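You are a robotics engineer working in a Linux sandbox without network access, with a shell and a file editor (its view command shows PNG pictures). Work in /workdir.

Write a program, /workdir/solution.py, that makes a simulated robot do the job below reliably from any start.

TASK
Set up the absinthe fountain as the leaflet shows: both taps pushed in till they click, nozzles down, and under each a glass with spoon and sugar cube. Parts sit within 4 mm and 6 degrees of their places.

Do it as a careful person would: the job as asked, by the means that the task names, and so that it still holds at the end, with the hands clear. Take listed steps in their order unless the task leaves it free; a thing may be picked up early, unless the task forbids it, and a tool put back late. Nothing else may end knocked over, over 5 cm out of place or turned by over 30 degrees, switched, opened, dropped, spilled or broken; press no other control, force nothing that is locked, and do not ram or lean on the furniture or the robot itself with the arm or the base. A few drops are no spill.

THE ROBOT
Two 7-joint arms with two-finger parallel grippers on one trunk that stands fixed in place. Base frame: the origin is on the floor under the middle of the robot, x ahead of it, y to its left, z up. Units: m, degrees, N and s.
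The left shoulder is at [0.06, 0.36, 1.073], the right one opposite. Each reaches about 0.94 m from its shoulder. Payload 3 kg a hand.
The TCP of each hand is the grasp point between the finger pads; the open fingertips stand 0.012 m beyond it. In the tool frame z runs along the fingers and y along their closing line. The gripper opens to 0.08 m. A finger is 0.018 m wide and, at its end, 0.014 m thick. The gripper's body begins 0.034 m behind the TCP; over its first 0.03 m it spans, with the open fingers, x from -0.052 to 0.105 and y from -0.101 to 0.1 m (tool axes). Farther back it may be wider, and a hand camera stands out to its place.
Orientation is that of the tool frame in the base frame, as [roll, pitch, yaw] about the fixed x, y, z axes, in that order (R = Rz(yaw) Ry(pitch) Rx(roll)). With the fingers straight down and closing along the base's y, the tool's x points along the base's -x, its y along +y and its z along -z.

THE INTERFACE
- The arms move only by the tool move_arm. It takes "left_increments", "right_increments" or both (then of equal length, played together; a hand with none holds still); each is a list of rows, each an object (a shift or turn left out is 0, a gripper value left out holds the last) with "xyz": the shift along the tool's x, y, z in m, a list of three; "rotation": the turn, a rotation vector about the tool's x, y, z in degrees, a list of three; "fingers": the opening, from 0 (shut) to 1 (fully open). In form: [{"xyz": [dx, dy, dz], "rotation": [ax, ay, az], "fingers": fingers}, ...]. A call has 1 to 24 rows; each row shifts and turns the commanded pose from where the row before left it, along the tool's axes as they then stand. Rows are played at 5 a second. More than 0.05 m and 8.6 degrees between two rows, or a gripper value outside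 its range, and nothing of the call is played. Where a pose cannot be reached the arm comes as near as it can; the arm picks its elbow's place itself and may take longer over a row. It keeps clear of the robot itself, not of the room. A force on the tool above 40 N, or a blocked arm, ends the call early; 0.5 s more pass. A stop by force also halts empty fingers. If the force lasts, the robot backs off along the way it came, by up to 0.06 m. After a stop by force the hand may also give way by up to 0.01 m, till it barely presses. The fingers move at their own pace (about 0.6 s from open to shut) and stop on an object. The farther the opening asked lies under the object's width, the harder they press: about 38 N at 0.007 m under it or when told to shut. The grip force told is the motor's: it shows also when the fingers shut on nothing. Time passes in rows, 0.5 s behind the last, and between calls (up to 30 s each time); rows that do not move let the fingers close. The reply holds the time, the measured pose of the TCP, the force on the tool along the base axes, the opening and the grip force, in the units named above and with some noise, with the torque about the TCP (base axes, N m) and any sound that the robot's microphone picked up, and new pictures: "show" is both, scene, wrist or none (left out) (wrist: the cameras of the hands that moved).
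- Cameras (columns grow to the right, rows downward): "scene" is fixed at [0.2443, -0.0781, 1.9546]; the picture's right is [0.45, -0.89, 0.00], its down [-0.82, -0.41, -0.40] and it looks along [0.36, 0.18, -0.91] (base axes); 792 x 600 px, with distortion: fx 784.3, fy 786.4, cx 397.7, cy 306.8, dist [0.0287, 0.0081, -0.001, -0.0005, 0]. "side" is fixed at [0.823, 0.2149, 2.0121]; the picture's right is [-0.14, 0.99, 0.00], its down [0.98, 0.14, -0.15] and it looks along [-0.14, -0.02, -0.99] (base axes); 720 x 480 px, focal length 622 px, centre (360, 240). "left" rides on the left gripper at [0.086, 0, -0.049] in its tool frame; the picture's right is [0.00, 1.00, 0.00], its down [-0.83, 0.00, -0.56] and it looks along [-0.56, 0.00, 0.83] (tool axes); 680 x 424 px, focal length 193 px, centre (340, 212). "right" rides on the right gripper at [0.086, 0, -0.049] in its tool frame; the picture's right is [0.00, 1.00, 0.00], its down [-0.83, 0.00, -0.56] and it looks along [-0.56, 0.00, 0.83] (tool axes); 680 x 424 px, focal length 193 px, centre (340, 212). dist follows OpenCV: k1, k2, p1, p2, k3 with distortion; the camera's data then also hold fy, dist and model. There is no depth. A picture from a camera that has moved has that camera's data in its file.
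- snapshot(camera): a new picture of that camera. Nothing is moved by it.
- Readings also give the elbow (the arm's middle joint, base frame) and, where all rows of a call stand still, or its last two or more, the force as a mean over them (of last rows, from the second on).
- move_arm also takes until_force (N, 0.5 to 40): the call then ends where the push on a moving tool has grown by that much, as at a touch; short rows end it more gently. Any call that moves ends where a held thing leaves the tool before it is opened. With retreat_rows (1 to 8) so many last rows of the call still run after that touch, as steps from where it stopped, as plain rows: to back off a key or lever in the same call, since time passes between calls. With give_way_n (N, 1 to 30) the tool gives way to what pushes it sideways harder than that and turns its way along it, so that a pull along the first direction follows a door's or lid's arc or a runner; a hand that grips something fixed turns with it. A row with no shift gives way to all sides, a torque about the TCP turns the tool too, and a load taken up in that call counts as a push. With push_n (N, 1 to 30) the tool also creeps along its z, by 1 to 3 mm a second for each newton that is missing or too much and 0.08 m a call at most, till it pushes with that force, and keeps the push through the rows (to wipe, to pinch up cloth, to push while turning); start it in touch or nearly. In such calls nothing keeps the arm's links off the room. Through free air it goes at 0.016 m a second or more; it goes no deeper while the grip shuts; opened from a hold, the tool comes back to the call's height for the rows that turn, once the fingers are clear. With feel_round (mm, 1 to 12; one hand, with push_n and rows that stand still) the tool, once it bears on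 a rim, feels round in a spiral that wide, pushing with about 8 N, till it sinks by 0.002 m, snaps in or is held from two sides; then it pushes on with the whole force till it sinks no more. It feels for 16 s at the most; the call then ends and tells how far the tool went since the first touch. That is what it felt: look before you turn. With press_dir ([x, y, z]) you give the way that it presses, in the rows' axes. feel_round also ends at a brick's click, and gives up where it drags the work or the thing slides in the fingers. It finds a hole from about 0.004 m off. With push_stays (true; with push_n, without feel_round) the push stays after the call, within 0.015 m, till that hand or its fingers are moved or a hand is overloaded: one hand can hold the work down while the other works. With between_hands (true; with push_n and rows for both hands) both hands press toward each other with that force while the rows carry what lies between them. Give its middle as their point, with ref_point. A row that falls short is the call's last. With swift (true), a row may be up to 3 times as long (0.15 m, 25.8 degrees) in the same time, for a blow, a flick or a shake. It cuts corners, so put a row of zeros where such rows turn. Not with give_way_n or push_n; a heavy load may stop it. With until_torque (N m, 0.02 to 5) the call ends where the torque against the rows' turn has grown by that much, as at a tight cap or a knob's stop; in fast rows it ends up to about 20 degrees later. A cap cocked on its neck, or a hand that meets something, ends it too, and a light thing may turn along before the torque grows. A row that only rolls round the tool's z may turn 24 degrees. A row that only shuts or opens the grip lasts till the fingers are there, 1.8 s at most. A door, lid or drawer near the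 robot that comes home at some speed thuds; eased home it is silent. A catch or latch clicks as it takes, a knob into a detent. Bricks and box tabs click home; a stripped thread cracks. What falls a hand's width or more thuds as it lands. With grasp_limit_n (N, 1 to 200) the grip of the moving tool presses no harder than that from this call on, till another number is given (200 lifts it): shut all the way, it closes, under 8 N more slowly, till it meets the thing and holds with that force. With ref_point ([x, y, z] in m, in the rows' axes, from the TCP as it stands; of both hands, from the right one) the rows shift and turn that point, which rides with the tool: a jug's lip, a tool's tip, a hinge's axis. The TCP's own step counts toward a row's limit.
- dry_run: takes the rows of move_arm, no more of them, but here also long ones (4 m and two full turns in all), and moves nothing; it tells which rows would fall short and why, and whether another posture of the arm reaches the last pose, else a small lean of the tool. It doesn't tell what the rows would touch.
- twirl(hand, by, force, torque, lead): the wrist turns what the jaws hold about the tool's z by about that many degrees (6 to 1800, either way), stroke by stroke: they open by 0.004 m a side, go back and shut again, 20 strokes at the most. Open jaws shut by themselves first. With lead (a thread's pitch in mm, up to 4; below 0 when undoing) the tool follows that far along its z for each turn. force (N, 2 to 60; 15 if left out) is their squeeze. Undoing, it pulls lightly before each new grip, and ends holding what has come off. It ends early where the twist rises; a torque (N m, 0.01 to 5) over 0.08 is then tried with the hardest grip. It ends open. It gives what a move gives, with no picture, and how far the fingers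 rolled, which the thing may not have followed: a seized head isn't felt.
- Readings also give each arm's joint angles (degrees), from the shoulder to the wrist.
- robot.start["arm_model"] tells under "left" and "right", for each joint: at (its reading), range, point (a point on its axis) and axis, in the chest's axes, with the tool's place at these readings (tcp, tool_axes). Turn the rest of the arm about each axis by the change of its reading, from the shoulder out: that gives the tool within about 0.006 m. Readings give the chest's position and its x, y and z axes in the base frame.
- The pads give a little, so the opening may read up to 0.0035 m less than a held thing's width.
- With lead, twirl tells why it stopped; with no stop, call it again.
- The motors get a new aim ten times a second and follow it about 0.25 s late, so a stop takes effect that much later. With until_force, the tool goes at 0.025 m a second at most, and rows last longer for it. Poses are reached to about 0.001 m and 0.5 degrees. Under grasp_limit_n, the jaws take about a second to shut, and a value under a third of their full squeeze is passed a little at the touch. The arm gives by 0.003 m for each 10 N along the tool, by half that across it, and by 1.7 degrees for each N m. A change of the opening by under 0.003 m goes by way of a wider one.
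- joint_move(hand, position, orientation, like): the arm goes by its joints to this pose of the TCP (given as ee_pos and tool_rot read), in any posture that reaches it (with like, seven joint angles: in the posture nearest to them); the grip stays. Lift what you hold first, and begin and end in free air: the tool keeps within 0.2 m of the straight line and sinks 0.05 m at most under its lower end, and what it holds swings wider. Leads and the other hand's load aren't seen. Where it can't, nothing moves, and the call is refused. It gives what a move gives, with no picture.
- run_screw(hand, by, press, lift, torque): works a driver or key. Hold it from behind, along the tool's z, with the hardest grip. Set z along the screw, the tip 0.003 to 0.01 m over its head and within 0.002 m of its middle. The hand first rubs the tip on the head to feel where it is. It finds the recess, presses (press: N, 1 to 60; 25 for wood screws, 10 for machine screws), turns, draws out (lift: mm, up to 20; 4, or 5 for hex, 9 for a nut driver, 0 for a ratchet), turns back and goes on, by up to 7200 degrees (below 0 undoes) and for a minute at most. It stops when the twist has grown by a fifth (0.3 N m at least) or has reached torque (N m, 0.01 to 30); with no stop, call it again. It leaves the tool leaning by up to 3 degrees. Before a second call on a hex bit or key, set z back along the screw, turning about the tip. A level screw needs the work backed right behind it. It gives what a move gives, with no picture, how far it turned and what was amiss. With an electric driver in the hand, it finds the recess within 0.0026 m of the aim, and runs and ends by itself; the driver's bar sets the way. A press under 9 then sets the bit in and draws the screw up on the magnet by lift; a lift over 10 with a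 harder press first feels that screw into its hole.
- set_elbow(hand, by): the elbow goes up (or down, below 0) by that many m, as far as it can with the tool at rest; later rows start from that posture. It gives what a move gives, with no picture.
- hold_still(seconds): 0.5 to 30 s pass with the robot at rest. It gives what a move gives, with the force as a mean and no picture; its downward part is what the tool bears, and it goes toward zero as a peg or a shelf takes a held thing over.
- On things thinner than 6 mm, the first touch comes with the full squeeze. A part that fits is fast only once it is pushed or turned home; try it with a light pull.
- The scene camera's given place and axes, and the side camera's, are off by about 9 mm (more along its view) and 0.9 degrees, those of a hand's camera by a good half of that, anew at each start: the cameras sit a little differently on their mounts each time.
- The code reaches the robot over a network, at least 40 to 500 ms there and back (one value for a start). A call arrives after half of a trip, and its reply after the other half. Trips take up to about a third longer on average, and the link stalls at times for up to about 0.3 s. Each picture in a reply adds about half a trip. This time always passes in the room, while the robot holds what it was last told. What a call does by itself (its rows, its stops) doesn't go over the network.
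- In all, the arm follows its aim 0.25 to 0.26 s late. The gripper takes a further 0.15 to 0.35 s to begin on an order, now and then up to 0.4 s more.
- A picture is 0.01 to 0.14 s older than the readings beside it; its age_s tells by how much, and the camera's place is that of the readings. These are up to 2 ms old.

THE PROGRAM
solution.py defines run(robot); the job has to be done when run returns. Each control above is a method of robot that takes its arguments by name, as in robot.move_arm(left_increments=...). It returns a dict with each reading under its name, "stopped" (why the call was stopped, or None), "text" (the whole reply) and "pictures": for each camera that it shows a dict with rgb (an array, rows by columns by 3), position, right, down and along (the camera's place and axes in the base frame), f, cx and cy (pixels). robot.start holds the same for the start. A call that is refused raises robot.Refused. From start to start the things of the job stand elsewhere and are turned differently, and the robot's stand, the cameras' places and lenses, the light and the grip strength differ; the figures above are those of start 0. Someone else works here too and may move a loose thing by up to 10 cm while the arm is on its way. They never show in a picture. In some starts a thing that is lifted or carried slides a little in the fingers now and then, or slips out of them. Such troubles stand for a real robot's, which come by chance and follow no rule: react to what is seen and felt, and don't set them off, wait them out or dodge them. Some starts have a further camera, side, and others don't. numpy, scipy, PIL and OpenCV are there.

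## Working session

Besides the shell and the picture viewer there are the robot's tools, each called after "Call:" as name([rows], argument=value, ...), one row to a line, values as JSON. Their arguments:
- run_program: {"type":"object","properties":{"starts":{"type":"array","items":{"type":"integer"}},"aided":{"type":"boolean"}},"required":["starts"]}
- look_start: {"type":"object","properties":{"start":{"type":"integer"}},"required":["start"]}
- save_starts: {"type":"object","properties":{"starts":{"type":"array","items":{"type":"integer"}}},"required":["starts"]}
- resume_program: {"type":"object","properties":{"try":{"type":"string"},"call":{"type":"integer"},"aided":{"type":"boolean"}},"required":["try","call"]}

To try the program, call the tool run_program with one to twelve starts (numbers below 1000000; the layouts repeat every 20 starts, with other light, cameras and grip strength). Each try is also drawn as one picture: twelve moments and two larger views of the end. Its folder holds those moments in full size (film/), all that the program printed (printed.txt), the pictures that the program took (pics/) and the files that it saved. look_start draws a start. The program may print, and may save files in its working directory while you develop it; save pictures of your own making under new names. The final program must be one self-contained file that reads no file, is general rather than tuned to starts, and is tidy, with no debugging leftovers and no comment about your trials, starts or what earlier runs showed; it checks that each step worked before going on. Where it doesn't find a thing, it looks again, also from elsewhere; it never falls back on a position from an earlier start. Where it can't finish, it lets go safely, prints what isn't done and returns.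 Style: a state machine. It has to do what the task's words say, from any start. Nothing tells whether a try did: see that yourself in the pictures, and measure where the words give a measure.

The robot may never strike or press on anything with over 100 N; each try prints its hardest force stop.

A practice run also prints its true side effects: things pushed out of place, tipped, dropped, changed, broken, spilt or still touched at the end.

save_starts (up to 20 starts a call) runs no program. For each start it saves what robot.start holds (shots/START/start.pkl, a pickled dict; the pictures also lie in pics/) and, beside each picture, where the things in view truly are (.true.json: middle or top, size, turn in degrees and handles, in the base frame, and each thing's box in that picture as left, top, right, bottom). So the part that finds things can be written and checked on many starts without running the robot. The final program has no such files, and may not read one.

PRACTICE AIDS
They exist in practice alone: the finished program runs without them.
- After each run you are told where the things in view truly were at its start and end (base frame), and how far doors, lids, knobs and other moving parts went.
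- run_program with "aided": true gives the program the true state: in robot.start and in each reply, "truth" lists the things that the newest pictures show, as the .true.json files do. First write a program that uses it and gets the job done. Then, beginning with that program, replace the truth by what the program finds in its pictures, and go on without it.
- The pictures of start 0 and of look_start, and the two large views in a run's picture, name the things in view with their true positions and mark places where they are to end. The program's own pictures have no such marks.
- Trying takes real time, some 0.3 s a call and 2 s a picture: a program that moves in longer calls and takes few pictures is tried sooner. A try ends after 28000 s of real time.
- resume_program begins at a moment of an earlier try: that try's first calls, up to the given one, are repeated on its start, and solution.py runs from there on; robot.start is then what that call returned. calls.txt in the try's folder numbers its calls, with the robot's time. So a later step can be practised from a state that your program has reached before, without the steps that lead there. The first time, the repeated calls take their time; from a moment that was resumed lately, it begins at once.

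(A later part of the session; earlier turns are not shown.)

```bash
cd /workdir; wc -l src/*; cat src/h_job.py
```

```text
   105 src/a_head.py
   273 src/b_parts.py
   248 src/c_vision.py
   131 src/d_survey.py
   164 src/d_tfind.py
   223 src/e_arm.py
   319 src/f_plan.py
   255 src/f_steps.py
   149 src/g_hand.py
   458 src/h_job.py
  2325 total
# ---------------------------------------------------------------- the job

SURVEY = {
    "left": [((0.55, 0.30, 1.05), 0, 0), ((0.62, 0.33, 1.00), -40, 15), ((0.66, 0.12, 0.98), -20, -10),
             ((0.72, 0.15, 1.00), 80, 0), ((0.76, 0.22, 0.98), 0, 25), ((0.80, 0.34, 1.00), 30, 0),
             ((0.66, 0.36, 1.00), 55, 10)],
    "right": [((0.55, -0.20, 1.05), 0, 0), ((0.62, -0.25, 1.00), 40, 15), ((0.68, 0.00, 0.98), 20, -10),
              ((0.72, -0.05, 1.00), -80, 0), ((0.76, -0.08, 0.98), 0, 25), ((0.82, -0.20, 0.98), -20, 0),
              ((0.66, -0.26, 0.96), -30, 0)]}
PARK = {"left": tool_pose((0.42, 0.33, 1.08)), "right": tool_pose((0.42, -0.35, 1.08))}
INVENTORY = [BASE, TAP_BLOCK, DISH, GLOBE, STEM, BASKET, GLASS, GLASS, TAP, TAP, SPOON, SPOON, SPOON_REST, LID, CUBE, CUBE]
FIXTURES = (TAP_BLOCK, DISH, SPOON_REST)
SQUEEZE = {GLASS: 20, CUBE: 20}                            # N; the others take the full grip
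SEATING_FORCE = {BASE: 12, SPOON: 2, CUBE: 2}              # N; 4 for the others
CLICK_FORCE = 7
TOPS = {GLASS: (16,), LID: (17, 26), TAP: (16, 26), SPOON: (18, 26, 115), CUBE: (17, 26, 117)}    # mm; where they may land
BLOCKED_AT = {STEM: 8, GLOBE: 7, BASKET: 8, LID: 4}        # mm short of its place at which a part has not gone in
FEELERS = [(0, 0), (0, 1), (1, 0), (-1, 0), (0, -1), (1, 1), (-1, 1), (-1, -1), (1, -1), (0, 2), (2, 0), (-2, 0), (0, -2)]
GOOD_FIT = {GLOBE: (2.3, 1.4), CUBE: (2.3, 5), TAP: (6, 3.6)}      # mm and degrees; (2.3, 3.6) for the others
WORST_FIT = 1.65                                           # times that is the limit of the task
MOST_SETBACKS, MOST_MOVES, MOST_INSPECTIONS = 14, 45, 3

State = Enum("State", "SURVEY FIND PLAN_NEXT APPROACH LOOK SEARCH GRIP CARRY AIM SEAT PUSH_HOME RELEASE CHECK "
                      "PUSH_AGAIN RECOVER INSPECT FINISH DONE")


def misfit(part, frame):
    """How far a part is from a pose, in multiples of a good fit."""
    return max(np.divide(gap(part.frame, frame), GOOD_FIT.get(part.kind, (2.3, 3.6))) / (MM, 1))


class Job:
    """The state machine. Each state is the method of its name, which gives the next state."""

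    def __init__(self, robot):
        readings = dict(robot.start)
        self.hands = {name: Hand(robot, name, readings) for name in HANDS}
        self.steps, self.parts, self.views = leaflet_steps(), [], []
        self.rest, self.room, self.planner = {}, None, None
        self.plan, self.trail, self.sought, self.vouched = None, [], [], None
        self.pushed_home, self.askew = [], []
        self.surveys = self.moves = self.setbacks = self.inspections = 0

    def run(self):
        state = State.SURVEY
        while state is not State.DONE:
            try:
                state = getattr(self, state.name.lower())()
            except (Setback, self.hands["left"].robot.Refused) as setback:
                print(f"Setback in {state.name}: {setback}.")
                self.setbacks += 1
                if state is State.FINISH:
                    state = State.DONE
                else:
                    state = State.RECOVER if self.plan and self.setbacks <= MOST_SETBACKS else State.FINISH
        undone = [step.name for step in self.steps if not step.part or step in self.askew]
        print(f"Not done: {', '.join(undone)}." if undone else "The fountain is set up.")

    # ------------------------------------------------------------ helpers

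    @property
    def hand(self):
        return self.hands[self.plan.hand]

    def others(self, part):
        return [other for other in self.parts if other is not part]

    def obstacles(self, hand):
        other, = (other for other in self.hands.values() if other is not hand)
        return Obstacles(self.room, self.others(hand.load), other.balls())

    def travel(self, hand, posture):
        """Take an empty hand to a posture, with the other one out of the way."""
        for other in self.hands.values():
            if other is not hand:
                self.park(other)
        self.go(hand, posture)

    def go(self, hand, posture):
        path = hand.arm.joint_path(hand.joints, posture, hand_balls(hand.width), self.obstacles(hand))
        if path is None:
            raise Setback(f"no free way for the {hand.name} arm")
        for joints in path:
            hand.take_posture(joints)

    def park(self, hand):
        if gap(hand.tool, PARK[hand.name])[0] > 0.04:
            self.go(hand, self.rest[hand.name])

    def look_at(self, point, count):
        """Pictures of a point from several sides."""
        views = []
        for name, posture in viewpoints(self.planner, point, count):
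            self.travel(self.hands[name], posture)
            views.append(self.hands[name].look())
        return views

    def look_round(self, part, count):
        """A picture from where the hand is, and some from those poses nearby that show most of a part."""
        hand, start = self.hand, self.hand.tool
        views = [hand.look()]
        for tool in vantages(hand, views[0], part, self.obstacles(hand))[:count]:
            hand.move(tool, stride=0.012)
            views.append(hand.look())
            hand.move(start, stride=0.012)
        return views

    def measure(self, part, views, shift, turn):
        """Correct the pose of a part by the views; tells whether they show it there."""
        kind, others = part.kind, self.others(part)
        mounted = not part.toppled and part.position[2] > self.room.table + (0.1 if kind is TAP else 0.01)
        freedom = level_moves(kind, part.frame, shift, turn)
        if mounted and kind is STEM:                        # its key sets its turn
            freedom = freedom[:2]
        if mounted and kind is TAP:                         # it can only roll in its socket
            freedom[2] = np.r_[0, 0, 0, 12 * part.frame[:3, 0]]
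        frame, match = fit(kind, part.frame, views, others, freedom)
        if mounted and kind is GLASS and not part.placed:   # its foot may have caught on the ring
            tilted, tilted_match = fit(kind, part.frame, views, others, all_moves(kind, part.frame, shift, 5))
            if tilted_match > match + 0.05:
                frame, match = tilted, tilted_match
        if match > kind.plausible:
            part.frame = frame
        return match > kind.plausible

    def verify(self, part, frame, views, limit):
        """The misfit of a part at a pose, after a second look if it seems over the limit; None if it is not there."""
        if self.measure(part, views, 4, 6) and misfit(part, frame) < limit:
            return misfit(part, frame)
        part.frame = frame
        return misfit(part, frame) if self.measure(part, views + self.look_at(part.position, 3), 7, 12) else None

    def relocate(self, part, views, low, high):
        """Look for a part anywhere between two corners; the base takes along what stands on it."""
        load = [other for other in self.parts if other is part or part.placed and other.placed]
        rest = [other for other in self.parts if other not in load and other not in self.sought]
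        found = best_part(part.kind, views, rest, self.room.table, low, high, fallen=True, tops=TOPS.get(part.kind, ()))
        if found:
            change = found.frame @ inverse(part.frame)
            for other in load:
                other.frame = change @ other.frame
        return bool(found)

    def reopen(self, part):
        """Count the step of a part, and all that rest on it, as not done; gives their parts."""
        freed = []
        for step in self.steps:
            if step.part and (step.part is part or step.host and not step.host.part):
                freed.append(step.part)
                step.part.placed, step.part = False, None
        return freed

    def take_hold(self, tool):
        """Shut the fingers at about the tool pose of the planned grasp."""
        hand, part = self.hand, self.plan.part
        hand.set_fingers(0, grasp_limit_n=SQUEEZE.get(part.kind, 200))
        self.check_grip()
        missed = inverse(hand.tool) @ tool
        tilt = Rotation.from_matrix(missed[:3, :3]).as_rotvec(degrees=True)[1]
        hand.load, hand.held = part, pose(missed[:3, 3] * (1, 0, 1), (0, tilt, 0)) @ inverse(self.plan.grasp.frame)

    def holds(self):
        width = self.plan.grasp.width
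        return max(width - 5 * MM, 2 * MM) < self.hand.width < width + 3 * MM

    def check_grip(self):
        if not self.holds():
            raise Setback(f"the {self.plan.part.kind.name} is not in the fingers")

    def follow_slide(self, views):
        """Take into account how the held part has slid since it was gripped. A cube hardly shows between the fingers."""
        self.check_grip()
        if self.plan.part.kind is not CUBE and not self.plan.grasp.swings:
            self.hand.held = held_pose(self.views[0], views)

    def aimed(self, shift=(0, 0, 0)):
        """The tool's pose at which the held part is at its target, shifted."""
        return self.hand.bearing(shifted(self.plan.target, shift))

    def lower(self, tool):
        """Lower the held part until it bears; gives how far the tool stays above a pose."""
        hand, kind = self.hand, self.plan.part.kind
        hand.feel(raised(tool, -5 * MM), SEATING_FORCE.get(kind, 4), MM if kind in (SPOON, CUBE) else 1.5 * MM)
        return hand.tool[2, 3] - tool[2, 3]

    def press(self, tool):
        """Push the held tap along its axis to a little beyond a pose; tells whether it clicked."""
        self.hand.sounds.clear()
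        self.hand.feel(shifted(tool, 9 * MM * self.plan.target[:3, 0]), CLICK_FORCE, MM)
        self.check_grip()
        return any("snap" in sound or "click" in sound for sound in self.hand.sounds)

    def let_go(self):
        hand = self.hand
        hand.load = None
        hand.set_fingers(self.plan.grasp.release)
        hand.move(*way_out(hand.tool)[1:], stride=0.01)

    def put_back(self):
        """Carry the held part back along its way, and set it down where it came from."""
        hand, origin, hover, path = self.hand, self.plan.origin, self.plan.lifted, dense(self.trail)
        nearest = int(np.argmin(np.linalg.norm(path[:, :3, 3] - (hand.tool @ hand.held)[:3, 3], axis=1)))
        back = [frame for frame in path[:nearest + 1][::-1] if gap(frame, origin)[0] > gap(hover, origin)[0]]
        hand.move(*map(hand.bearing, back + [hover]), stride=0.018)
        self.follow_slide([hand.look()])
        hand.settle(hand.bearing(hover))
        self.lower(hand.bearing(origin))
        self.plan.part.frame = origin
        self.let_go()

    # ------------------------------------------------------------ states

    def survey(self):
        """Take pictures all over the table, calibrate the cameras by them and measure the room."""
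        for name in reversed(HANDS):
            self.hands[name].move(PARK[name], stride=0.04)
            self.rest.setdefault(name, self.hands[name].joints)
        shift = np.array([-0.02, 0.025 * (-1) ** self.surveys, 0.01]) * min(self.surveys, 1)
        for name, hand in self.hands.items():
            for position, azimuth, lean in SURVEY[name]:
                hand.move(tool_pose(position + shift, azimuth, lean), stride=0.04)
                self.views.append(hand.look())
            hand.take_posture(self.rest[name])
        self.surveys += 1
        self.views = self.views[-20:]
        corrections, cloud = calibrate(self.views)
        for name, hand in self.hands.items():
            hand.correction = corrections[name]
        self.room = measure_room(self.views, cloud)
        return State.FIND

    def find(self):
        self.parts, missing = [], []
        for kind in INVENTORY:
            part = (kind is SPOON_REST and rest_under_spoons(self.views, self.parts, self.room.table)
                    or best_part(kind, self.views, self.parts, self.room.table, *self.room.corners()))
            if part:
                self.parts.append(part)
            elif kind not in FIXTURES or self.surveys == 1:
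                missing.append(kind.name)
        if missing:
            print(f"Not found: {', '.join(missing)}.")
            return State.SURVEY if self.surveys < 3 else State.FINISH
        self.views = []
        self.planner = Planner({name: hand.arm for name, hand in self.hands.items()},
                               {name: hand.balls() for name, hand in self.hands.items()},
                               self.room, self.parts, self.steps)
        return State.PLAN_NEXT

    def plan_next(self):
        if self.sought:
            return State.SEARCH
        first, base = self.steps[0], self.planner.base
        if not self.steps[1].part:
            base.placed = self.planner.base_stands_well()
            first.part = base if base.placed else None
        if not self.planner.due():
            return State.INSPECT
        self.moves += 1
        plan = self.planner.next_move() if self.moves <= MOST_MOVES else None
        if not plan:
            print(f"No way found to set the {self.planner.due()[0].name}.")
            return State.FINISH
        self.plan = plan
        return State.APPROACH

    def approach(self):
        self.hand.set_fingers(self.plan.grasp.opening)
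        self.travel(self.hand, self.plan.posture)
        self.hand.settle(raised(self.plan.grasp.tool(self.plan.part), LOOK_HEIGHT), MM)
        return State.LOOK

    def look(self):
        part = self.plan.part
        if self.measure(part, self.look_round(part, 1), 5, 10):
            return State.GRIP
        print(f"The {part.kind.name} is no longer where it was.")
        self.sought.append(part)
        return State.SEARCH

    def search(self):
        """Look for a part round where it was, and then all over the table."""
        part, (low, high) = self.sought[0], self.room.corners()
        point = np.r_[part.position[:2], self.room.table]
        views = self.look_at(point, 3)
        near = [other for other in self.parts if (other.kind is BASE or not other.placed) and other not in self.sought
                and np.linalg.norm(other.position[:2] - point[:2]) < 0.15]
        for other in [other for other in near if not self.measure(other, views, 3, 4)]:
            self.relocate(other, views, other.position[:2] - 0.13, other.position[:2] + 0.13)
        found = False
        if part.placed and part.kind is not BASE:
            found = self.measure(part, self.look_at(part.position, 3), 5, 8)
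            self.sought += [] if found else self.reopen(part)[1:]
        if not found and not self.relocate(part, views, point[:2] - 0.15, point[:2] + 0.15):
            for y, x in itertools.product(np.linspace(low[1] + 0.12, high[1] - 0.15, 5), (low[0] + 0.1, high[0] - 0.12)):
                views += self.look_at(np.array([x, y, self.room.table]), 1)
            if not self.relocate(part, views, low, high):
                print(f"The {part.kind.name} was not found again.")
                return State.FINISH
        self.vouched = self.sought.pop(0)
        return State.PLAN_NEXT

    def grip(self):
        hand, plan = self.hand, self.plan
        tool = plan.grasp.tool(plan.part)
        hand.settle(raised(tool, LOOK_HEIGHT - 0.015), MM)
        deepest = raised(tool, -plan.grasp.probe)
        if not hand.feel(deepest, 4, 0.005):
            hand.settle(deepest)
        elif gap(hand.tool, tool)[0] < (7 if plan.makeshift else 4) * MM:
            hand.move(raised(hand.tool, (0.3 if plan.makeshift else 0.7) * MM))
        else:
            raise Setback(f"the fingers met something on the way to the {plan.part.kind.name}")
        self.take_hold(tool)
        plan.origin, plan.lifted = plan.grasp.start(plan.part), plan.grasp.lifted(plan.part)
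        self.trail, self.views = [plan.origin], [hand.look()]
        return State.CARRY

    def carry(self):
        hand, plan = self.hand, self.plan
        self.trail += [plan.lifted, *plan.route, shifted(plan.target, plan.goal.hover)]
        hand.move(hand.bearing(self.trail[1]), stride=0.008)
        self.check_grip()
        hand.move(*map(hand.bearing, self.trail[2:]), stride=0.008 if plan.part.kind is BASE else 0.018)
        self.check_grip()
        return State.AIM

    def aim(self):
        """Measure what is to bear the part, and how the part sits in the fingers."""
        plan, step = self.plan, self.plan.goal.step
        if not step or not step.host:
            self.follow_slide([self.hand.look()])
            return State.SEAT
        host, known = step.host.part, step.host.part.frame
        views = self.look_round(host, 2 if step.kind is TAP else 1)
        self.follow_slide(views)
        if not self.measure(host, views, 3, 3) and host is not self.vouched:
            self.sought.append(host)
            raise Setback(f"the {step.host.name} is not seen where it was")
        if step.loose and gap(known, host.frame)[0] < 3 * MM:
            host.frame = known
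        plan.goal = step.goal(self.planner.base.frame)
        return State.PUSH_HOME if step.kind is TAP else State.SEAT

    def seat(self):
        """Lower the part into its place; where it does not go in, feel round for the way."""
        hand, plan = self.hand, self.plan
        limit = BLOCKED_AT.get(plan.part.kind, 8) * MM if plan.goal.step or plan.part.kind is TAP else np.inf
        for x, y in FEELERS:
            shift = np.array([x, y, 0]) * 1.6 * MM
            hand.settle(self.aimed(plan.goal.hover + shift))
            short = self.lower(self.aimed(shift))
            self.check_grip()
            if short < limit:
                return State.RELEASE
            hand.move(raised(hand.tool, 8 * MM), stride=0.004)
            self.follow_slide([hand.look()])
        raise Setback(f"the {plan.part.kind.name} did not go in")

    def push_home(self):
        """Push the tap in until it clicks; where it sticks, try again a little to one side.

        The click locks its roll, so a last look at the socket's mouth makes sure that the nozzle points down.
        """
        hand, axes = self.hand, self.plan.target[:3, :3]
        for y, z in FEELERS:
            shift = axes @ (0, y, z) * 2 * MM
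            before = shift - 0.014 * axes[:, 0]
            hand.settle(self.aimed(before), 0.2 * MM)
            self.follow_slide([hand.look()])
            hand.settle(self.aimed(before))
            if self.press(self.aimed(shift)):
                self.pushed_home.append(self.plan.part)
                return State.RELEASE
            hand.move(self.aimed(before), stride=0.002)
        raise Setback("the tap did not click")

    def release(self):
        self.plan.part.frame = self.plan.goal.frame if self.plan.goal.step else self.plan.target
        self.let_go()
        self.plan.posture = self.hand.joints
        return State.CHECK

    def check(self):
        """See that the part has come to rest in its place; the first tries are judged more strictly."""
        part, step = self.plan.part, self.plan.goal.step
        limit = min(1 + 0.2 * step.tries, WORST_FIT) if step and step.host else np.inf
        off = self.verify(part, part.frame, self.look_round(part, 1), limit)
        if off is None:
            print(f"The {part.kind.name} is not seen where it was put.")
            self.sought.append(part)
        elif step and part.kind is TAP and part not in self.pushed_home:
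            return State.PUSH_AGAIN
        elif off >= limit and part.kind is not TAP:
            print(f"The {step.name} does not sit true.")
            step.tries += 1
        elif step:
            step.part, part.placed = part, True
            self.askew += [step] if step.host and off >= WORST_FIT else []
        return State.PLAN_NEXT

    def push_again(self):
        """Grip a tap that was lost in its socket before it clicked, turn it upright and press it home."""
        hand, part = self.hand, self.plan.part
        tool = self.plan.grasp.tool(part)
        self.travel(hand, self.plan.posture)
        hand.move(*way_out(tool)[::-1], stride=0.008)
        hand.settle(tool)
        self.take_hold(tool)
        tool = hand.bearing(upright(part.position, yaw_of(part.frame)))
        hand.move(tool, stride=0.005)
        self.press(tool)
        self.pushed_home.append(part)
        return State.RELEASE

    def recover(self):
        """Set down what the hand still holds, or draw it back from what it has lost."""
        hand, plan = self.hand, self.plan
        self.planner.failed.append((plan.hand, plan.grasp))
        hand.call("hold_still", seconds=1)
        if hand.load and hand.width > max(plan.grasp.width - 5 * MM, 2 * MM):
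            self.put_back()
        elif hand.load or plan.part.distance(hand.tool[None, :3, 3])[0] < 0.02:
            lost, hand.load = hand.load, None
            hand.set_fingers(hand.width + 0.012 if lost else plan.grasp.opening)
            point = (hand.tool @ hand.held)[:3, 3]
            hand.move(raised(hand.tool @ pose((0, 0, -0.02)), 0.03), stride=0.01)
            if lost and np.linalg.norm(point[:2] - plan.target[:2, 3]) < 0.015:
                return State.RELEASE
            if lost:
                lost.frame = upright((*point[:2], self.room.table))
                self.sought.append(lost)
        return State.PLAN_NEXT

    def inspect(self):
        """Look over what only lies loose, from both sides; what is no longer in its place is done again."""
        self.inspections += 1
        views = [view for step in self.steps if step.kind is CUBE for view in self.look_at(raised(step.part.frame, 0.03)[:3, 3], 2)]
        for step in [step for step in self.steps if step.loose]:
            off = self.verify(step.part, step.goal(self.planner.base.frame).frame, views, WORST_FIT)
            if off is None or off >= WORST_FIT:
                print(f"The {step.name} is no longer in its place.")
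                freed = self.reopen(step.part)
                self.sought += freed if off is None else []
                return State.PLAN_NEXT if self.inspections < MOST_INSPECTIONS else State.FINISH
        return State.FINISH

    def finish(self):
        for hand in self.hands.values():
            if hand.load:
                self.put_back()
            if self.planner:
                self.park(hand)
        return State.DONE


def run(robot):
    Job(robot).run()
```

```bash
cd /workdir; cat src/f_steps.py src/g_hand.py; cat dev/spy.py
```

```text
# ---------------------------------------------------------------- the steps of the leaflet

@dataclass(eq=False)
class Step:
    """One part of the set-up.

    offset:  its pose in the frame of the step that bears it
    hover:   the shift, in its own frame, at which it is clear of that
    loose:   it only lies there, so nothing guides it to its place
    part:    the part that has been seen in this place
    tries:   how often it has been put there amiss
    """
    name: str
    kind: Kind
    host: "Step"
    offset: np.ndarray
    hover: tuple
    loose: bool = False
    part: Part = None
    tries: int = 0

    def ideal(self, base):
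        return self.host.ideal(base) @ self.offset if self.host else base

    def goal(self, base):
        frame = self.ideal(base)
        if self.host and self.host.part:
            on_host = self.host.part.frame @ self.offset
            frame = between(frame, on_host, 2)[0] if self.loose else on_host
        return Goal(frame, frame[:3, :3] @ self.hover * MM, self)


def leaflet_steps():
    """The steps in their order. The round end of the base is on the right, the spoons point away."""
    def above(height, x=0.0, yaw=0.0):
        return upright((x * MM, 0, height * MM), yaw)

    base = Step("base", BASE, None, np.eye(4), (0, 0, 8))
    stem = Step("stem", STEM, base, above(16), (0, 0, 34))
    globe = Step("globe", GLOBE, stem, above(125), (0, 0, 30))
    basket = Step("basket", BASKET, globe, above(70), (0, 0, 75))
    lid = Step("lid", LID, basket, above(70), (0, 0, 20))
    glasses, spoons, cubes, taps = [], [], [], []
    for side, x, yaw in (("left", -RING, 0), ("right", RING, 180)):
        glasses.append(Step(f"{side} glass", GLASS, base, above(16, x, 90), (0, 0, 14)))
        spoons.append(Step(f"{side} spoon", SPOON, glasses[-1], above(99), (0, 0, 14), loose=True))
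        cubes.append(Step(f"{side} cube", CUBE, spoons[-1], above(2), (0, 0, 12), loose=True))
        taps.append(Step(f"{side} tap", TAP, globe, above(SOCKET_HEIGHT, x, yaw), (-20, 0, 0)))
    return [base, stem, globe, basket, lid, *glasses, *spoons, *cubes, *taps]


class Planner:
    """Chooses the next move: straight to the leaflet's place if it can, else by way of a free spot."""

    def __init__(self, arms, parked, room, parts, steps):
        self.arms, self.parked, self.room, self.parts, self.steps = arms, parked, room, parts, steps
        self.base = next(part for part in parts if part.kind is BASE)
        self.failed, self.laid_out = [], []
        self.homes = [Part(part.kind, part.frame) for part in parts
                      if part.kind in (SPOON, TAP) and part.position[2] > room.table + 0.01]

    def obstacles(self, hand, parts=None):
        other, = (balls for name, balls in self.parked.items() if name != hand)
        return Obstacles(self.room, self.parts if parts is None else parts, other)

    def loose(self, kind):
        return [part for part in self.parts if part.kind is kind and not part.placed]

    def occupant(self, kind, frame):
        """The part of a kind that is at about a pose, if any."""
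        return next((part for part in self.parts if part.kind is kind and gap(part.frame, frame)[0] < 0.03), None)

    def scene_before(self, kind, base):
        """The parts as they will stand when the turn of a kind has come."""
        earlier = list(itertools.takewhile(lambda step: step.kind is not kind, self.steps))
        return ([Part(step.kind, step.ideal(base)) for step in earlier]
                + [part for part in self.parts if all(part.kind is not step.kind for step in earlier)])

    def direct(self, part, goal, parts=None):
        return plan_move(self.arms, part, goal, lambda hand: self.obstacles(hand, parts), self.failed)

    def awkwardness(self, part, parts):
        """The cost of the easiest grasp of a part among others."""
        return min(pick_costs(arm, part, self.obstacles(hand, parts)).min() for hand, arm in self.arms.items())

    def roomy_spots(self, part, toward, parts, for_both, rest=np.eye(4)):
        """Goals on the table, turned like a pose and near it, at which one or both hands have room; the best first."""
        room = self.room
        frames = np.array([upright((x, y, room.table), yaw_of(toward))
                           for x in np.arange(room.front + 0.04, room.back - 0.04, 0.03)
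                           for y in np.arange(room.right + 0.05, room.wall - 0.1, 0.03)])
        obstacles = Obstacles(room, parts).without(part).without_table()
        grip = GRASPS[part.kind.name][0].frame[2, 3]
        room_for_hand = np.array([[0, 0, grip, 0.025], [-0.02, 0, grip + 0.09, 0.07]])
        crowding = (Obstacles.FAR - obstacles.clearance(posed(frames, room_for_hand)[:, :, None])).sum(1)
        stretch = np.sort([np.linalg.norm(frames[:, :2, 3] - arm.shoulder[:2], axis=1) for arm in self.arms.values()], axis=0)
        cost = (np.maximum(stretch[int(for_both)] - 0.72, 0) / 0.05 + crowding / 0.03 + 0.5 * (frames[:, 0, 3] < room.front + 0.06)
                + np.linalg.norm(frames[:, :2, 3] - toward[:2, 3], axis=1) * (1 if for_both else 4))
        rest = shifted(rest, carry(rest, part.kind.middle) * (-1, -1, 0))
        bodies = posed(frames @ rest, skin(part.kind))
        usable = ((obstacles.clearance(bodies) > 0.015) & (bodies[..., 0].min(1) > room.front + 0.04 * part.toppled)
                  & (np.linalg.norm(frames[:, :2, 3] - part.position[:2], axis=1) > 0.06))
        chosen = []
        for k in np.argsort(cost):
            if usable[k] and all(gap(frames[k], frames[other])[0] > 0.035 for other in chosen):
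                chosen.append(k)
                yield Goal(frames[k] @ rest, np.array([0, 0, 0.014]), period=15 * part.toppled)

    def holder_spots(self, part, goal):
        """Goals for a spoon or a tap: the free places on its holder, and for a spoon the other glass."""
        homes = [home.frame for home in self.homes if home.kind is part.kind]
        glasses = [step.goal(self.base.frame).frame for step in self.due()
                   if step is not goal.step and step.kind is part.kind is SPOON]
        vacant = [frame for frame in homes + glasses if not self.occupant(part.kind, frame)]
        if part.kind is TAP:
            return [Goal(frame @ upright((0, 0, 0), turn), np.array([0, 0, 0.026]))
                    for turn in (0, 30, -30, 60, -60, 90, -90) for frame in vacant]
        return [Goal(frame, np.array([0, 0, 0.014])) for frame in vacant]

    def lay_out(self, part):
        """A move that lays a toppled part down in the open in a new way: on its side if it can, top toward the robot."""
        sides = [TAP.resting(82, turn) for turn in (90, -90)] if part.kind is TAP else []
        as_it_lies = part.kind.resting(tilt_of(part.frame), np.degrees(np.arctan2(part.frame[2, 1], -part.frame[2, 0])))
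        for rest, yaw in itertools.product(sides + [as_it_lies], (180, 110, 250, 0)):
            if any(other is part and gap(frame, upright((0, 0, 0), yaw) @ rest)[1] < 30 for other, frame in self.laid_out):
                continue
            spots = self.roomy_spots(part, upright(part.position, yaw), self.parts, True, raised(rest, 4 * MM))
            for spot in itertools.islice(spots, 2):
                plan = self.direct(part, replace(spot, period=360))
                if plan:
                    self.laid_out.append((part, spot.frame))
                    return plan
        return None

    def staged(self, part, goal, later):
        """The first of the moves that take a part to a goal; the rest must work in the later scene."""
        if not np.isfinite(self.awkwardness(part, self.parts)):
            return None
        if part.kind in (SPOON, TAP):
            spots = self.holder_spots(part, goal)
        else:
            spots = itertools.islice(self.roomy_spots(part, goal.frame, self.parts + later, True), 5 if part.toppled else 12)
        found, rest = [], [other for other in later if other is not part]
        for spot in spots:
            first = self.direct(part, spot)
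            second = first and self.direct(Part(part.kind, first.target), goal, rest)
            if second:
                found.append((first.cost + second.cost, first))
            if len(found) == 2:
                break
        if found:
            return min(found, key=lambda item: item[0])[1]
        if part.toppled:
            return self.lay_out(part) if part.kind is not LID else None
        if part.kind in (SPOON, TAP) or self.awkwardness(part, later) < 0.8:
            return None
        spots = itertools.islice(self.roomy_spots(part, part.frame, self.parts + later, False), 12)
        return next(filter(None, (self.direct(part, spot) for spot in spots
                                  if self.awkwardness(Part(part.kind, spot.frame), rest) < 0.8)), None)

    def set_aside(self, part):
        """A move to a spot from which a part can go to its place when its turn has come."""
        step = next(step for step in self.steps if step.kind is part.kind and not step.part)
        later = self.parts if step in self.due() else self.scene_before(part.kind, self.base.frame)
        return self.staged(part, step.goal(self.base.frame), later)

    def make_room(self, part):
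        """A move that takes a neighbour out of the way of the hand."""
        neighbours = [other for kind in (GLASS, STEM, GLOBE, BASKET, LID, CUBE) for other in self.loose(kind)
                      if other is not part and gap(part.frame, other.frame)[0] < 0.16]
        neighbours.sort(key=lambda other: (self.awkwardness(part, [item for item in self.parts if item is not other]),
                                           gap(part.frame, other.frame)[0]))
        return next(filter(None, map(self.set_aside, neighbours)), None)

    @cached_property
    def working_poses(self):
        """For the spoons, cubes and taps: the tool poses, in the base's frame, that are clear of the fountain."""
        found, site = [], upright((self.room.front + 0.1, 0, self.room.table), -90)
        for step in self.steps[7:]:
            kind, frame = step.kind, step.ideal(site)
            tools = np.array([frame @ upright((0, 0, 0), turn) @ grasp.frame
                              for turn in range(0, 360, kind.period) for grasp in GRASPS[kind.name]])
            built = Obstacles(self.room, [part for part in self.scene_before(kind, site) if part not in self.parts])
            ways = np.stack(way_out(tools) + [shifted(tools, frame[:3, :3] @ step.hover * MM)], 1)
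            free = built.clearance(posed(ways, hand_balls(GRASPS[kind.name][0].release))).min(1)
            found.append(inverse(site) @ ways[free > min(free.max() - MM, 4 * MM)][:, [0, -1]])
        return found

    def spare_reach(self, sites):
        """The reach that the arms would have to spare where it is tightest, for each pose of the base."""
        return np.min([np.max([arm.spare_reach(sites[:, None, None] @ tools).min(2).max(1) for arm in self.arms.values()], axis=0)
                       for tools in self.working_poses], axis=0)

    def base_stands_well(self):
        return abs(wrap(yaw_of(self.base.frame) + 90)) < 30 and self.spare_reach(self.base.frame[None])[0] > 15 * MM

    def resite_base(self):
        """A move that turns the base the leaflet's way and brings it within reach."""
        shifts = np.arange(-0.105, 0.106, 0.015)
        sites = np.array([upright(self.base.position + (x, y, 0), yaw)
                          for x in shifts for y in shifts for yaw in range(-114, -77, 6)])
        reach = self.spare_reach(sites)
        sites, reach = sites[reach > 18 * MM], reach[reach > 18 * MM]
        free = Obstacles(self.room, self.parts).without(self.base).without_table().clearance(posed(sites, skin(BASE)))
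        cost = (np.maximum(0.04 - reach, 0) / 0.015 + (Obstacles.FAR - free) / 0.01
                + np.linalg.norm(sites[:, :3, 3] - self.base.position, axis=1) / 0.04 + np.abs(sites[:, 0, 0]) * 2)
        plans = (self.direct(self.base, Goal(sites[k], np.array([0, 0, 8 * MM]), self.steps[0]))
                 for k in np.argsort(cost)[:60:3] if free[k] > 5 * MM)
        return next(filter(None, plans), None)

    def clear_ahead(self):
        """A move that takes a part away from where the fountain would shut it in."""
        for step in self.steps[5::2]:
            later = self.scene_before(step.kind, self.base.frame)
            for part in self.loose(step.kind):
                if self.awkwardness(part, later) > 2:
                    plan = self.set_aside(part) or self.make_room(part)
                    if plan:
                        return plan
        return None

    def due(self):
        """The open steps of the kind whose turn it is."""
        waiting = [step for step in self.steps if not step.part]
        return [step for step in waiting if step.kind is waiting[0].kind]

    def next_move(self):
        due = self.due()
        if due[0].kind is BASE:
            return self.resite_base()
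        fallen = [part for part in self.parts if part.toppled or part.kind is SPOON and part.position[2] < self.room.table + 0.01]
        plan = next(filter(None, map(self.set_aside, fallen)), None) or due[0].kind is STEM and self.clear_ahead()
        if plan:
            return plan
        goals, parts = {step: step.goal(self.base.frame) for step in due}, self.loose(due[0].kind)
        occupants = {step: self.occupant(step.kind, goals[step].frame) for step in due}
        plans = {(part, step): self.direct(part, goals[step], [other for other in self.parts if other is not occupants[step]])
                 for part in parts for step in due}

        def cost(pair):
            return plans[pair].cost + 3 * plans[pair].makeshift if plans[pair] else 12

        for pairs in sorted((list(zip(order, due)) for order in itertools.permutations(parts)),
                            key=lambda pairs: sum(map(cost, pairs))):
            for part, step in sorted(pairs, key=cost, reverse=due[0].kind is SPOON):
                if occupants[step] not in (None, part):
                    continue
                plan = plans[part, step]
                if not plan or plan.makeshift:
                    plan = self.staged(part, goals[step], self.parts) or plan
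                if plan:
                    return plan
        return next(filter(None, map(self.make_room, parts)), None)


# ---------------------------------------------------------------- driving a hand

class Setback(Exception):
    """A step did not go as planned."""


class Hand:
    """One arm of the robot with its gripper and camera. Moves start from the measured pose."""

    def __init__(self, robot, name, readings):
        self.robot, self.name, self.readings = robot, name, readings
        chest = pose(readings["chest position"])
        chest[:3, :3] = np.transpose(readings["chest axes"])
        self.arm = Arm(readings["arm_model"][name], chest)
        self.correction = np.eye(4)
        self.load, self.held = None, np.eye(4)      # the part in the fingers, and its pose in the tool frame
        self.sounds = []

    def reading(self, name):
        return np.array(self.readings[f"{self.name}_{name}"], float)

    @property
    def tool(self):
        frame = pose(self.reading("ee_pos"))
        frame[:3, :3] = Rotation.from_euler("xyz", self.reading("tool_rot"), degrees=True).as_matrix()
        return frame

    @property
    def joints(self):
        return self.reading("joint angles")

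    @property
    def width(self):
        return float(self.reading("grip_width"))

    def balls(self):
        return self.arm.all_balls(self.joints[None], hand_balls(self.width))[0]

    def bearing(self, frame):
        """The tool's pose at which the held part has a pose."""
        return frame @ inverse(self.held)

    def call(self, control, **arguments):
        reply = getattr(self.robot, control)(**arguments)
        self.readings.update(reply)
        self.sounds += [line for line in reply["text"].splitlines() if line.startswith("heard")]
        return reply

    def play(self, rows, **options):
        """Play rows in as few calls as may be; gives the reason if they were stopped."""
        for index in range(0, len(rows), 24):
            reply = self.call("move_arm", **{f"{self.name}_increments": rows[index:index + 24]}, **options)
            if reply["stopped"]:
                return reply["stopped"]
        return None

    def rows(self, waypoints, stride):
        path = dense([self.tool, *waypoints], stride, min(7.5, 400 * stride))
        return [{"xyz": step[:3, 3].tolist(),
                 "rotation": Rotation.from_matrix(step[:3, :3]).as_rotvec(degrees=True).tolist()}
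                for step in inverse(path[:-1]) @ path[1:]]

    def move(self, *waypoints, stride=0.025):
        """Move along straight lines through free air."""
        stopped = self.play(self.rows(waypoints, stride))
        distance, angle = gap(self.tool, waypoints[-1])
        if stopped or distance > 10 * MM or angle > 4:
            raise Setback(f"the {self.name} hand did not get through ({stopped or 'it fell short'})")

    def settle(self, goal, tolerance=0.35 * MM):
        """Take up what the arm has missed of a pose."""
        for _ in range(4):
            distance, angle = gap(self.tool, goal)
            if distance < tolerance and angle < 0.3:
                return
            self.move(goal, stride=0.012)

    def feel(self, goal, force, stride):
        """Move toward a pose until the push has grown by the force; tells whether it did."""
        return bool(self.play(self.rows([goal], stride), until_force=force))

    def set_fingers(self, width, **options):
        self.play([{"fingers": float(np.clip(width / 0.08, 0, 1))}], **options)

    def take_posture(self, joints):
        """Go to a posture along a straight line of the joints, or else take the tool along the same curve."""
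        for step in np.linspace(self.joints, joints, int(np.abs(joints - self.joints).max() / 45) + 2)[1:]:
            tool = self.arm.forward(step[None])[0][0]
            turn = Rotation.from_matrix(tool[:3, :3]).as_euler("xyz", degrees=True)
            try:
                reply = self.call("joint_move", hand=self.name, position=tool[:3, 3].tolist(),
                                  orientation=turn.tolist(), like=step.tolist())
            except self.robot.Refused:
                self.move(*self.arm.forward(np.linspace(self.joints, step, 6)[1:])[0])
                continue
            if reply["stopped"]:
                raise Setback(f"the {self.name} arm was stopped ({reply['stopped']})")

    def look(self):
        reply = self.call("move_arm", **{f"{self.name}_increments": [{}]}, show="wrist")
        load = self.load and Part(self.load.kind, self.tool @ self.held)
        return View(self.name, reply["pictures"][self.name], self.tool, self.width, self.correction, load)


def vantages(hand, view, part, obstacles):
    """Free poses near a hand's own from which it would see most of a part, each unlike those before it."""
    directions = unit(np.array([step for step in itertools.product((-1, 0, 1), (-1, 0, 1), (0, 1)) if any(step)]))
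    start, shifts = hand.tool, 0.04 * directions
    ways = shifted(np.tile(start, (len(shifts), 4, 1, 1)), shifts[:, None] * np.linspace(0.25, 1, 4)[:, None])
    body = hand_balls(hand.width)
    if hand.load:
        body = np.vstack([body, posed(hand.held, skin(hand.load.kind))])
    wanted = min(obstacles.clearance(posed(start, body)[None])[0] - 0.5 * MM, 8 * MM)
    _, through = hand.arm.follow(np.tile(hand.joints, (len(ways), 1)), ways.transpose(1, 0, 2, 3))
    free = through & (obstacles.clearance(posed(ways, body)).min(1) > wanted) & (hand.arm.spare_reach(ways[:, -1]) > 4 * MM)
    others = [other for other in obstacles.parts if other is not part]
    merits = {k: Edges(part.kind, part.frame, [view.moved_to(ways[k, -1])], others, 1).weights.sum() for k in np.flatnonzero(free)}
    chosen = []
    for k in sorted(merits, key=merits.get, reverse=True):
        if all(directions[k] @ directions[other] < 0.4 for other in chosen):
            chosen.append(k)
    return ways[chosen, -1]


def viewpoints(planner, point, count):
    """Hands and postures from which a point on the table is seen from several sides, high over loose things."""
    tools = np.array([tool_pose(point, azimuth, lean) @ pose((-0.05, 0, -height / np.cos(np.radians(lean))))
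                      for azimuth in range(-120, 121, 30) for lean in (0, 20, 40) for height in (0.17, 0.22)])
    eyes = (tools @ CAMERA_MOUNT)[:, :3, 3]
    marks = point + np.array([(x, y, 0.02) for x in (-0.07, 0, 0.07) for y in (-0.07, 0, 0.07)])
    tall = [part for part in planner.parts if part.placed]
    blind = np.array([np.any([part.kind.covers(carry(inverse(part.frame), marks), carry(inverse(part.frame), eye), 5 * MM)
                              for part in tall] + [np.zeros(len(marks))], axis=0).mean() for eye in eyes])
    options = []
    for name, arm in planner.arms.items():
        obstacles = planner.obstacles(name)
        joints, reached = arm.postures(tools)
        for k, seed in zip(*np.nonzero(reached & (arm.leeway(joints) > 8))):
            if obstacles.clearance(arm.all_balls(joints[k, seed][None], hand_balls(0.08)))[0] > 0.025:
                cost = (3 * blind[k] + 5 * np.linalg.norm(eyes[k] - point) + np.abs(joints[k, seed, [2, 4, 6]]).sum() / 400
                        + 2 * np.linalg.norm(eyes[k, :2] - arm.shoulder[:2]))
                options.append((cost, name, k, joints[k, seed]))
    chosen = []
    while options and len(chosen) < count:
        chosen.append(min(options, key=lambda option: option[0]))
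        options = [option for option in options if np.linalg.norm(eyes[option[2]] - eyes[chosen[-1][2]]) > 0.09]
    return sorted(((name, posture) for _, name, _, posture in chosen), key=lambda item: item[0])



# ---- development spy
import pickle,time,traceback,sys
np.set_printoptions(precision=1,suppress=True,linewidth=200)
KIND={'fountain base':BASE,'fountain stem':STEM,'fountain globe':GLOBE,'ice basket':BASKET,'fountain lid':LID,'absinthe glass':GLASS,'absinthe spoon':SPOON,'sugar cube':CUBE,'fountain tap':TAP,'tap block':TAP_BLOCK,'spoon rest':SPOON_REST,'sugar dish':DISH}
def from_truth(t):
    k=KIND[t['name']];c=np.array(t['centre'],float);yaw=t['yaw']
    if k is SPOON: return Part(k,upright([c[0],c[1],t['foot_top_z'][0]],yaw+180)@pose((.028,0,0)))
    if k is TAP: return Part(k,upright([c[0],c[1],t['foot_top_z'][0]+.030],yaw+90)@pose((-.018,0,0)))
    return Part(k,upright([c[0],c[1],t['foot_top_z'][0]],yaw))
def desc(p):
    t=p.grasp.tool(p.part);u=p.target@p.grasp.frame
    az=lambda t:np.degrees(np.arctan2(-t[1,0],-t[0,0]))
    n=p.goal.step.name if p.goal.step else '~'+p.part.kind.name
    return f"{n}@{p.part.position[0]:.2f},{p.part.position[1]:.2f}>{p.target[0,3]:.2f},{p.target[1,3]:.2f}:{p.hand[0].upper()}{180-tilt_of(t):.0f}({az(t):.0f}>{az(u):.0f}){p.cost:.1f}"
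T0=time.time();LOG=open('log.pkls','wb');SPY={'state':'','job':None,'truth':[],'calls':0};TR=open('trace.txt','w')
def note(*a): print(*a,file=TR,flush=True)
def err(kind,frame):
    T=[t for t in SPY['truth'] if KIND.get(t['name']) is kind and 'size' in t]
    if not T: return ''
    t=min(T,key=lambda t:np.linalg.norm(from_truth(t).position-frame[:3,3]));q=from_truth(t)
    a=wrap(yaw_of(frame)-yaw_of(q.frame),kind.period) if kind.period else 0
    return f"err{(frame[:3,3]-q.position)*1e3} yaw{a:.1f} tilt{t['tilt']}"
_call=Hand.call
def call(self,control,**a):
    try: r=_call(self,control,**a)
    except self.robot.Refused as e: note('     REFUSED',control,e,self.joints,a.get('like'));raise
    SPY['calls']+=1
    if r.get('truth') and r.get('pictures'): SPY['truth']=r['truth']
    odd=[l for l in r['text'].split('\n') if l.startswith('heard')]
    if r['stopped'] or odd: note('     stop' if r['stopped'] else '     ',SPY['calls'],str(r['stopped'])[11:].replace('the force on the tool changed by as much as was asked','asked')[:60 if 'as was asked' not in str(r['stopped']) else 28],odd,self.reading('force'))
    return r
Hand.call=call
_look=Hand.look
def look(self):
    v=_look(self);J=SPY['job']
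    pickle.dump(dict(state=SPY['state'],move=J.moves,call=SPY['calls'],hand=self.name,png=cv2.imencode('.png',v.rgb)[1].tobytes(),f=v.focal,centre=v.centre,tool=v.tool,opening=v.opening,
      correction=self.correction,load=v.load and (v.load.kind.name,v.load.frame),truth=SPY['truth'],parts=[(p.kind.name,p.frame,p.placed) for p in J.parts if p is not self.load],
      part=J.plan and (J.plan.part.kind.name,J.plan.part.frame),step=J.plan and J.plan.goal.step and J.plan.goal.step.name),LOG);LOG.flush()
    if v.load: note('     held',v.load.kind.name,'w%.1f'%(v.opening*1e3),err(v.load.kind,v.load.frame))
    return v
Hand.look=look
_measure=Job.measure
def measure(self,part,views,shift,turn):
    global fit
    before=part.frame;keep=fit;M=[]
    def fit(*a,**k):
        r=keep(*a,**k);M.append(r[1]);return r
    try: ok=_measure(self,part,views,shift,turn)
    finally: fit=keep
    note('     measure',part.kind.name,len(views),'m%.2f'%M[-1],'d',(part.position-before[:3,3])*1e3,'%.1f'%wrap(yaw_of(part.frame)-yaw_of(before)),err(part.kind,part.frame))
    return ok
Job.measure=measure
_lower=Job.lower
def lower(self,tool):
    r=_lower(self,tool);note('     lower %.1f'%(r*1e3));return r
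Job.lower=lower
_press=Job.press
def press(self,tool):
    r=_press(self,tool);note('     press',r,(inverse(self.plan.target)@self.hand.tool@self.hand.held)[:3,3]*1e3);return r
Job.press=press
_slide=Job.follow_slide
def slide(self,views):
    b=self.hand.held;_slide(self,views);d=gap(b,self.hand.held)
    if d[0]>1e-5: note('     slide %.1f mm %.1f deg'%(d[0]*1e3,d[1]),err(self.plan.part.kind,self.hand.tool@self.hand.held))
Job.follow_slide=slide
def spy(name):
    f=getattr(Job,name)
    def g(self):
        SPY['state']=name;SPY['job']=self;t=time.process_time();c=SPY['calls']
        if name in('search','recover','finish','inspect','survey','push_home','push_again'): note('  ',name,c)
        try: r=f(self)
        except Setback as e: note('   SETBACK',name,e);raise
        if name=='plan_next' and r is State.APPROACH: note(self.moves,desc(self.plan),'call',c,'t%.0f'%self.hand.readings['t'],'cpu%.0f'%(time.process_time()-t))
        if name=='find': note('found',len(self.parts),'cpu%.0f'%(time.process_time()-t),'table %.4f'%self.room.table);pickle.dump(vars(self.room),open('room.pkl','wb'))
        return r
    setattr(Job,name,g)
for s in State:
    if s is not State.DONE: spy(s.name.lower())
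_run=run
def run(robot):
    try: _run(robot)
    except Exception: traceback.print_exc(file=sys.stdout);note(traceback.format_exc())
    finally: LOG.close();note('cpu',time.process_time(),'calls',SPY['calls'],'wall',time.time()-T0,'MB',__import__('resource').getrusage(0).ru_maxrss//1024,'t',SPY['job'].hands['left'].readings['t'])
```

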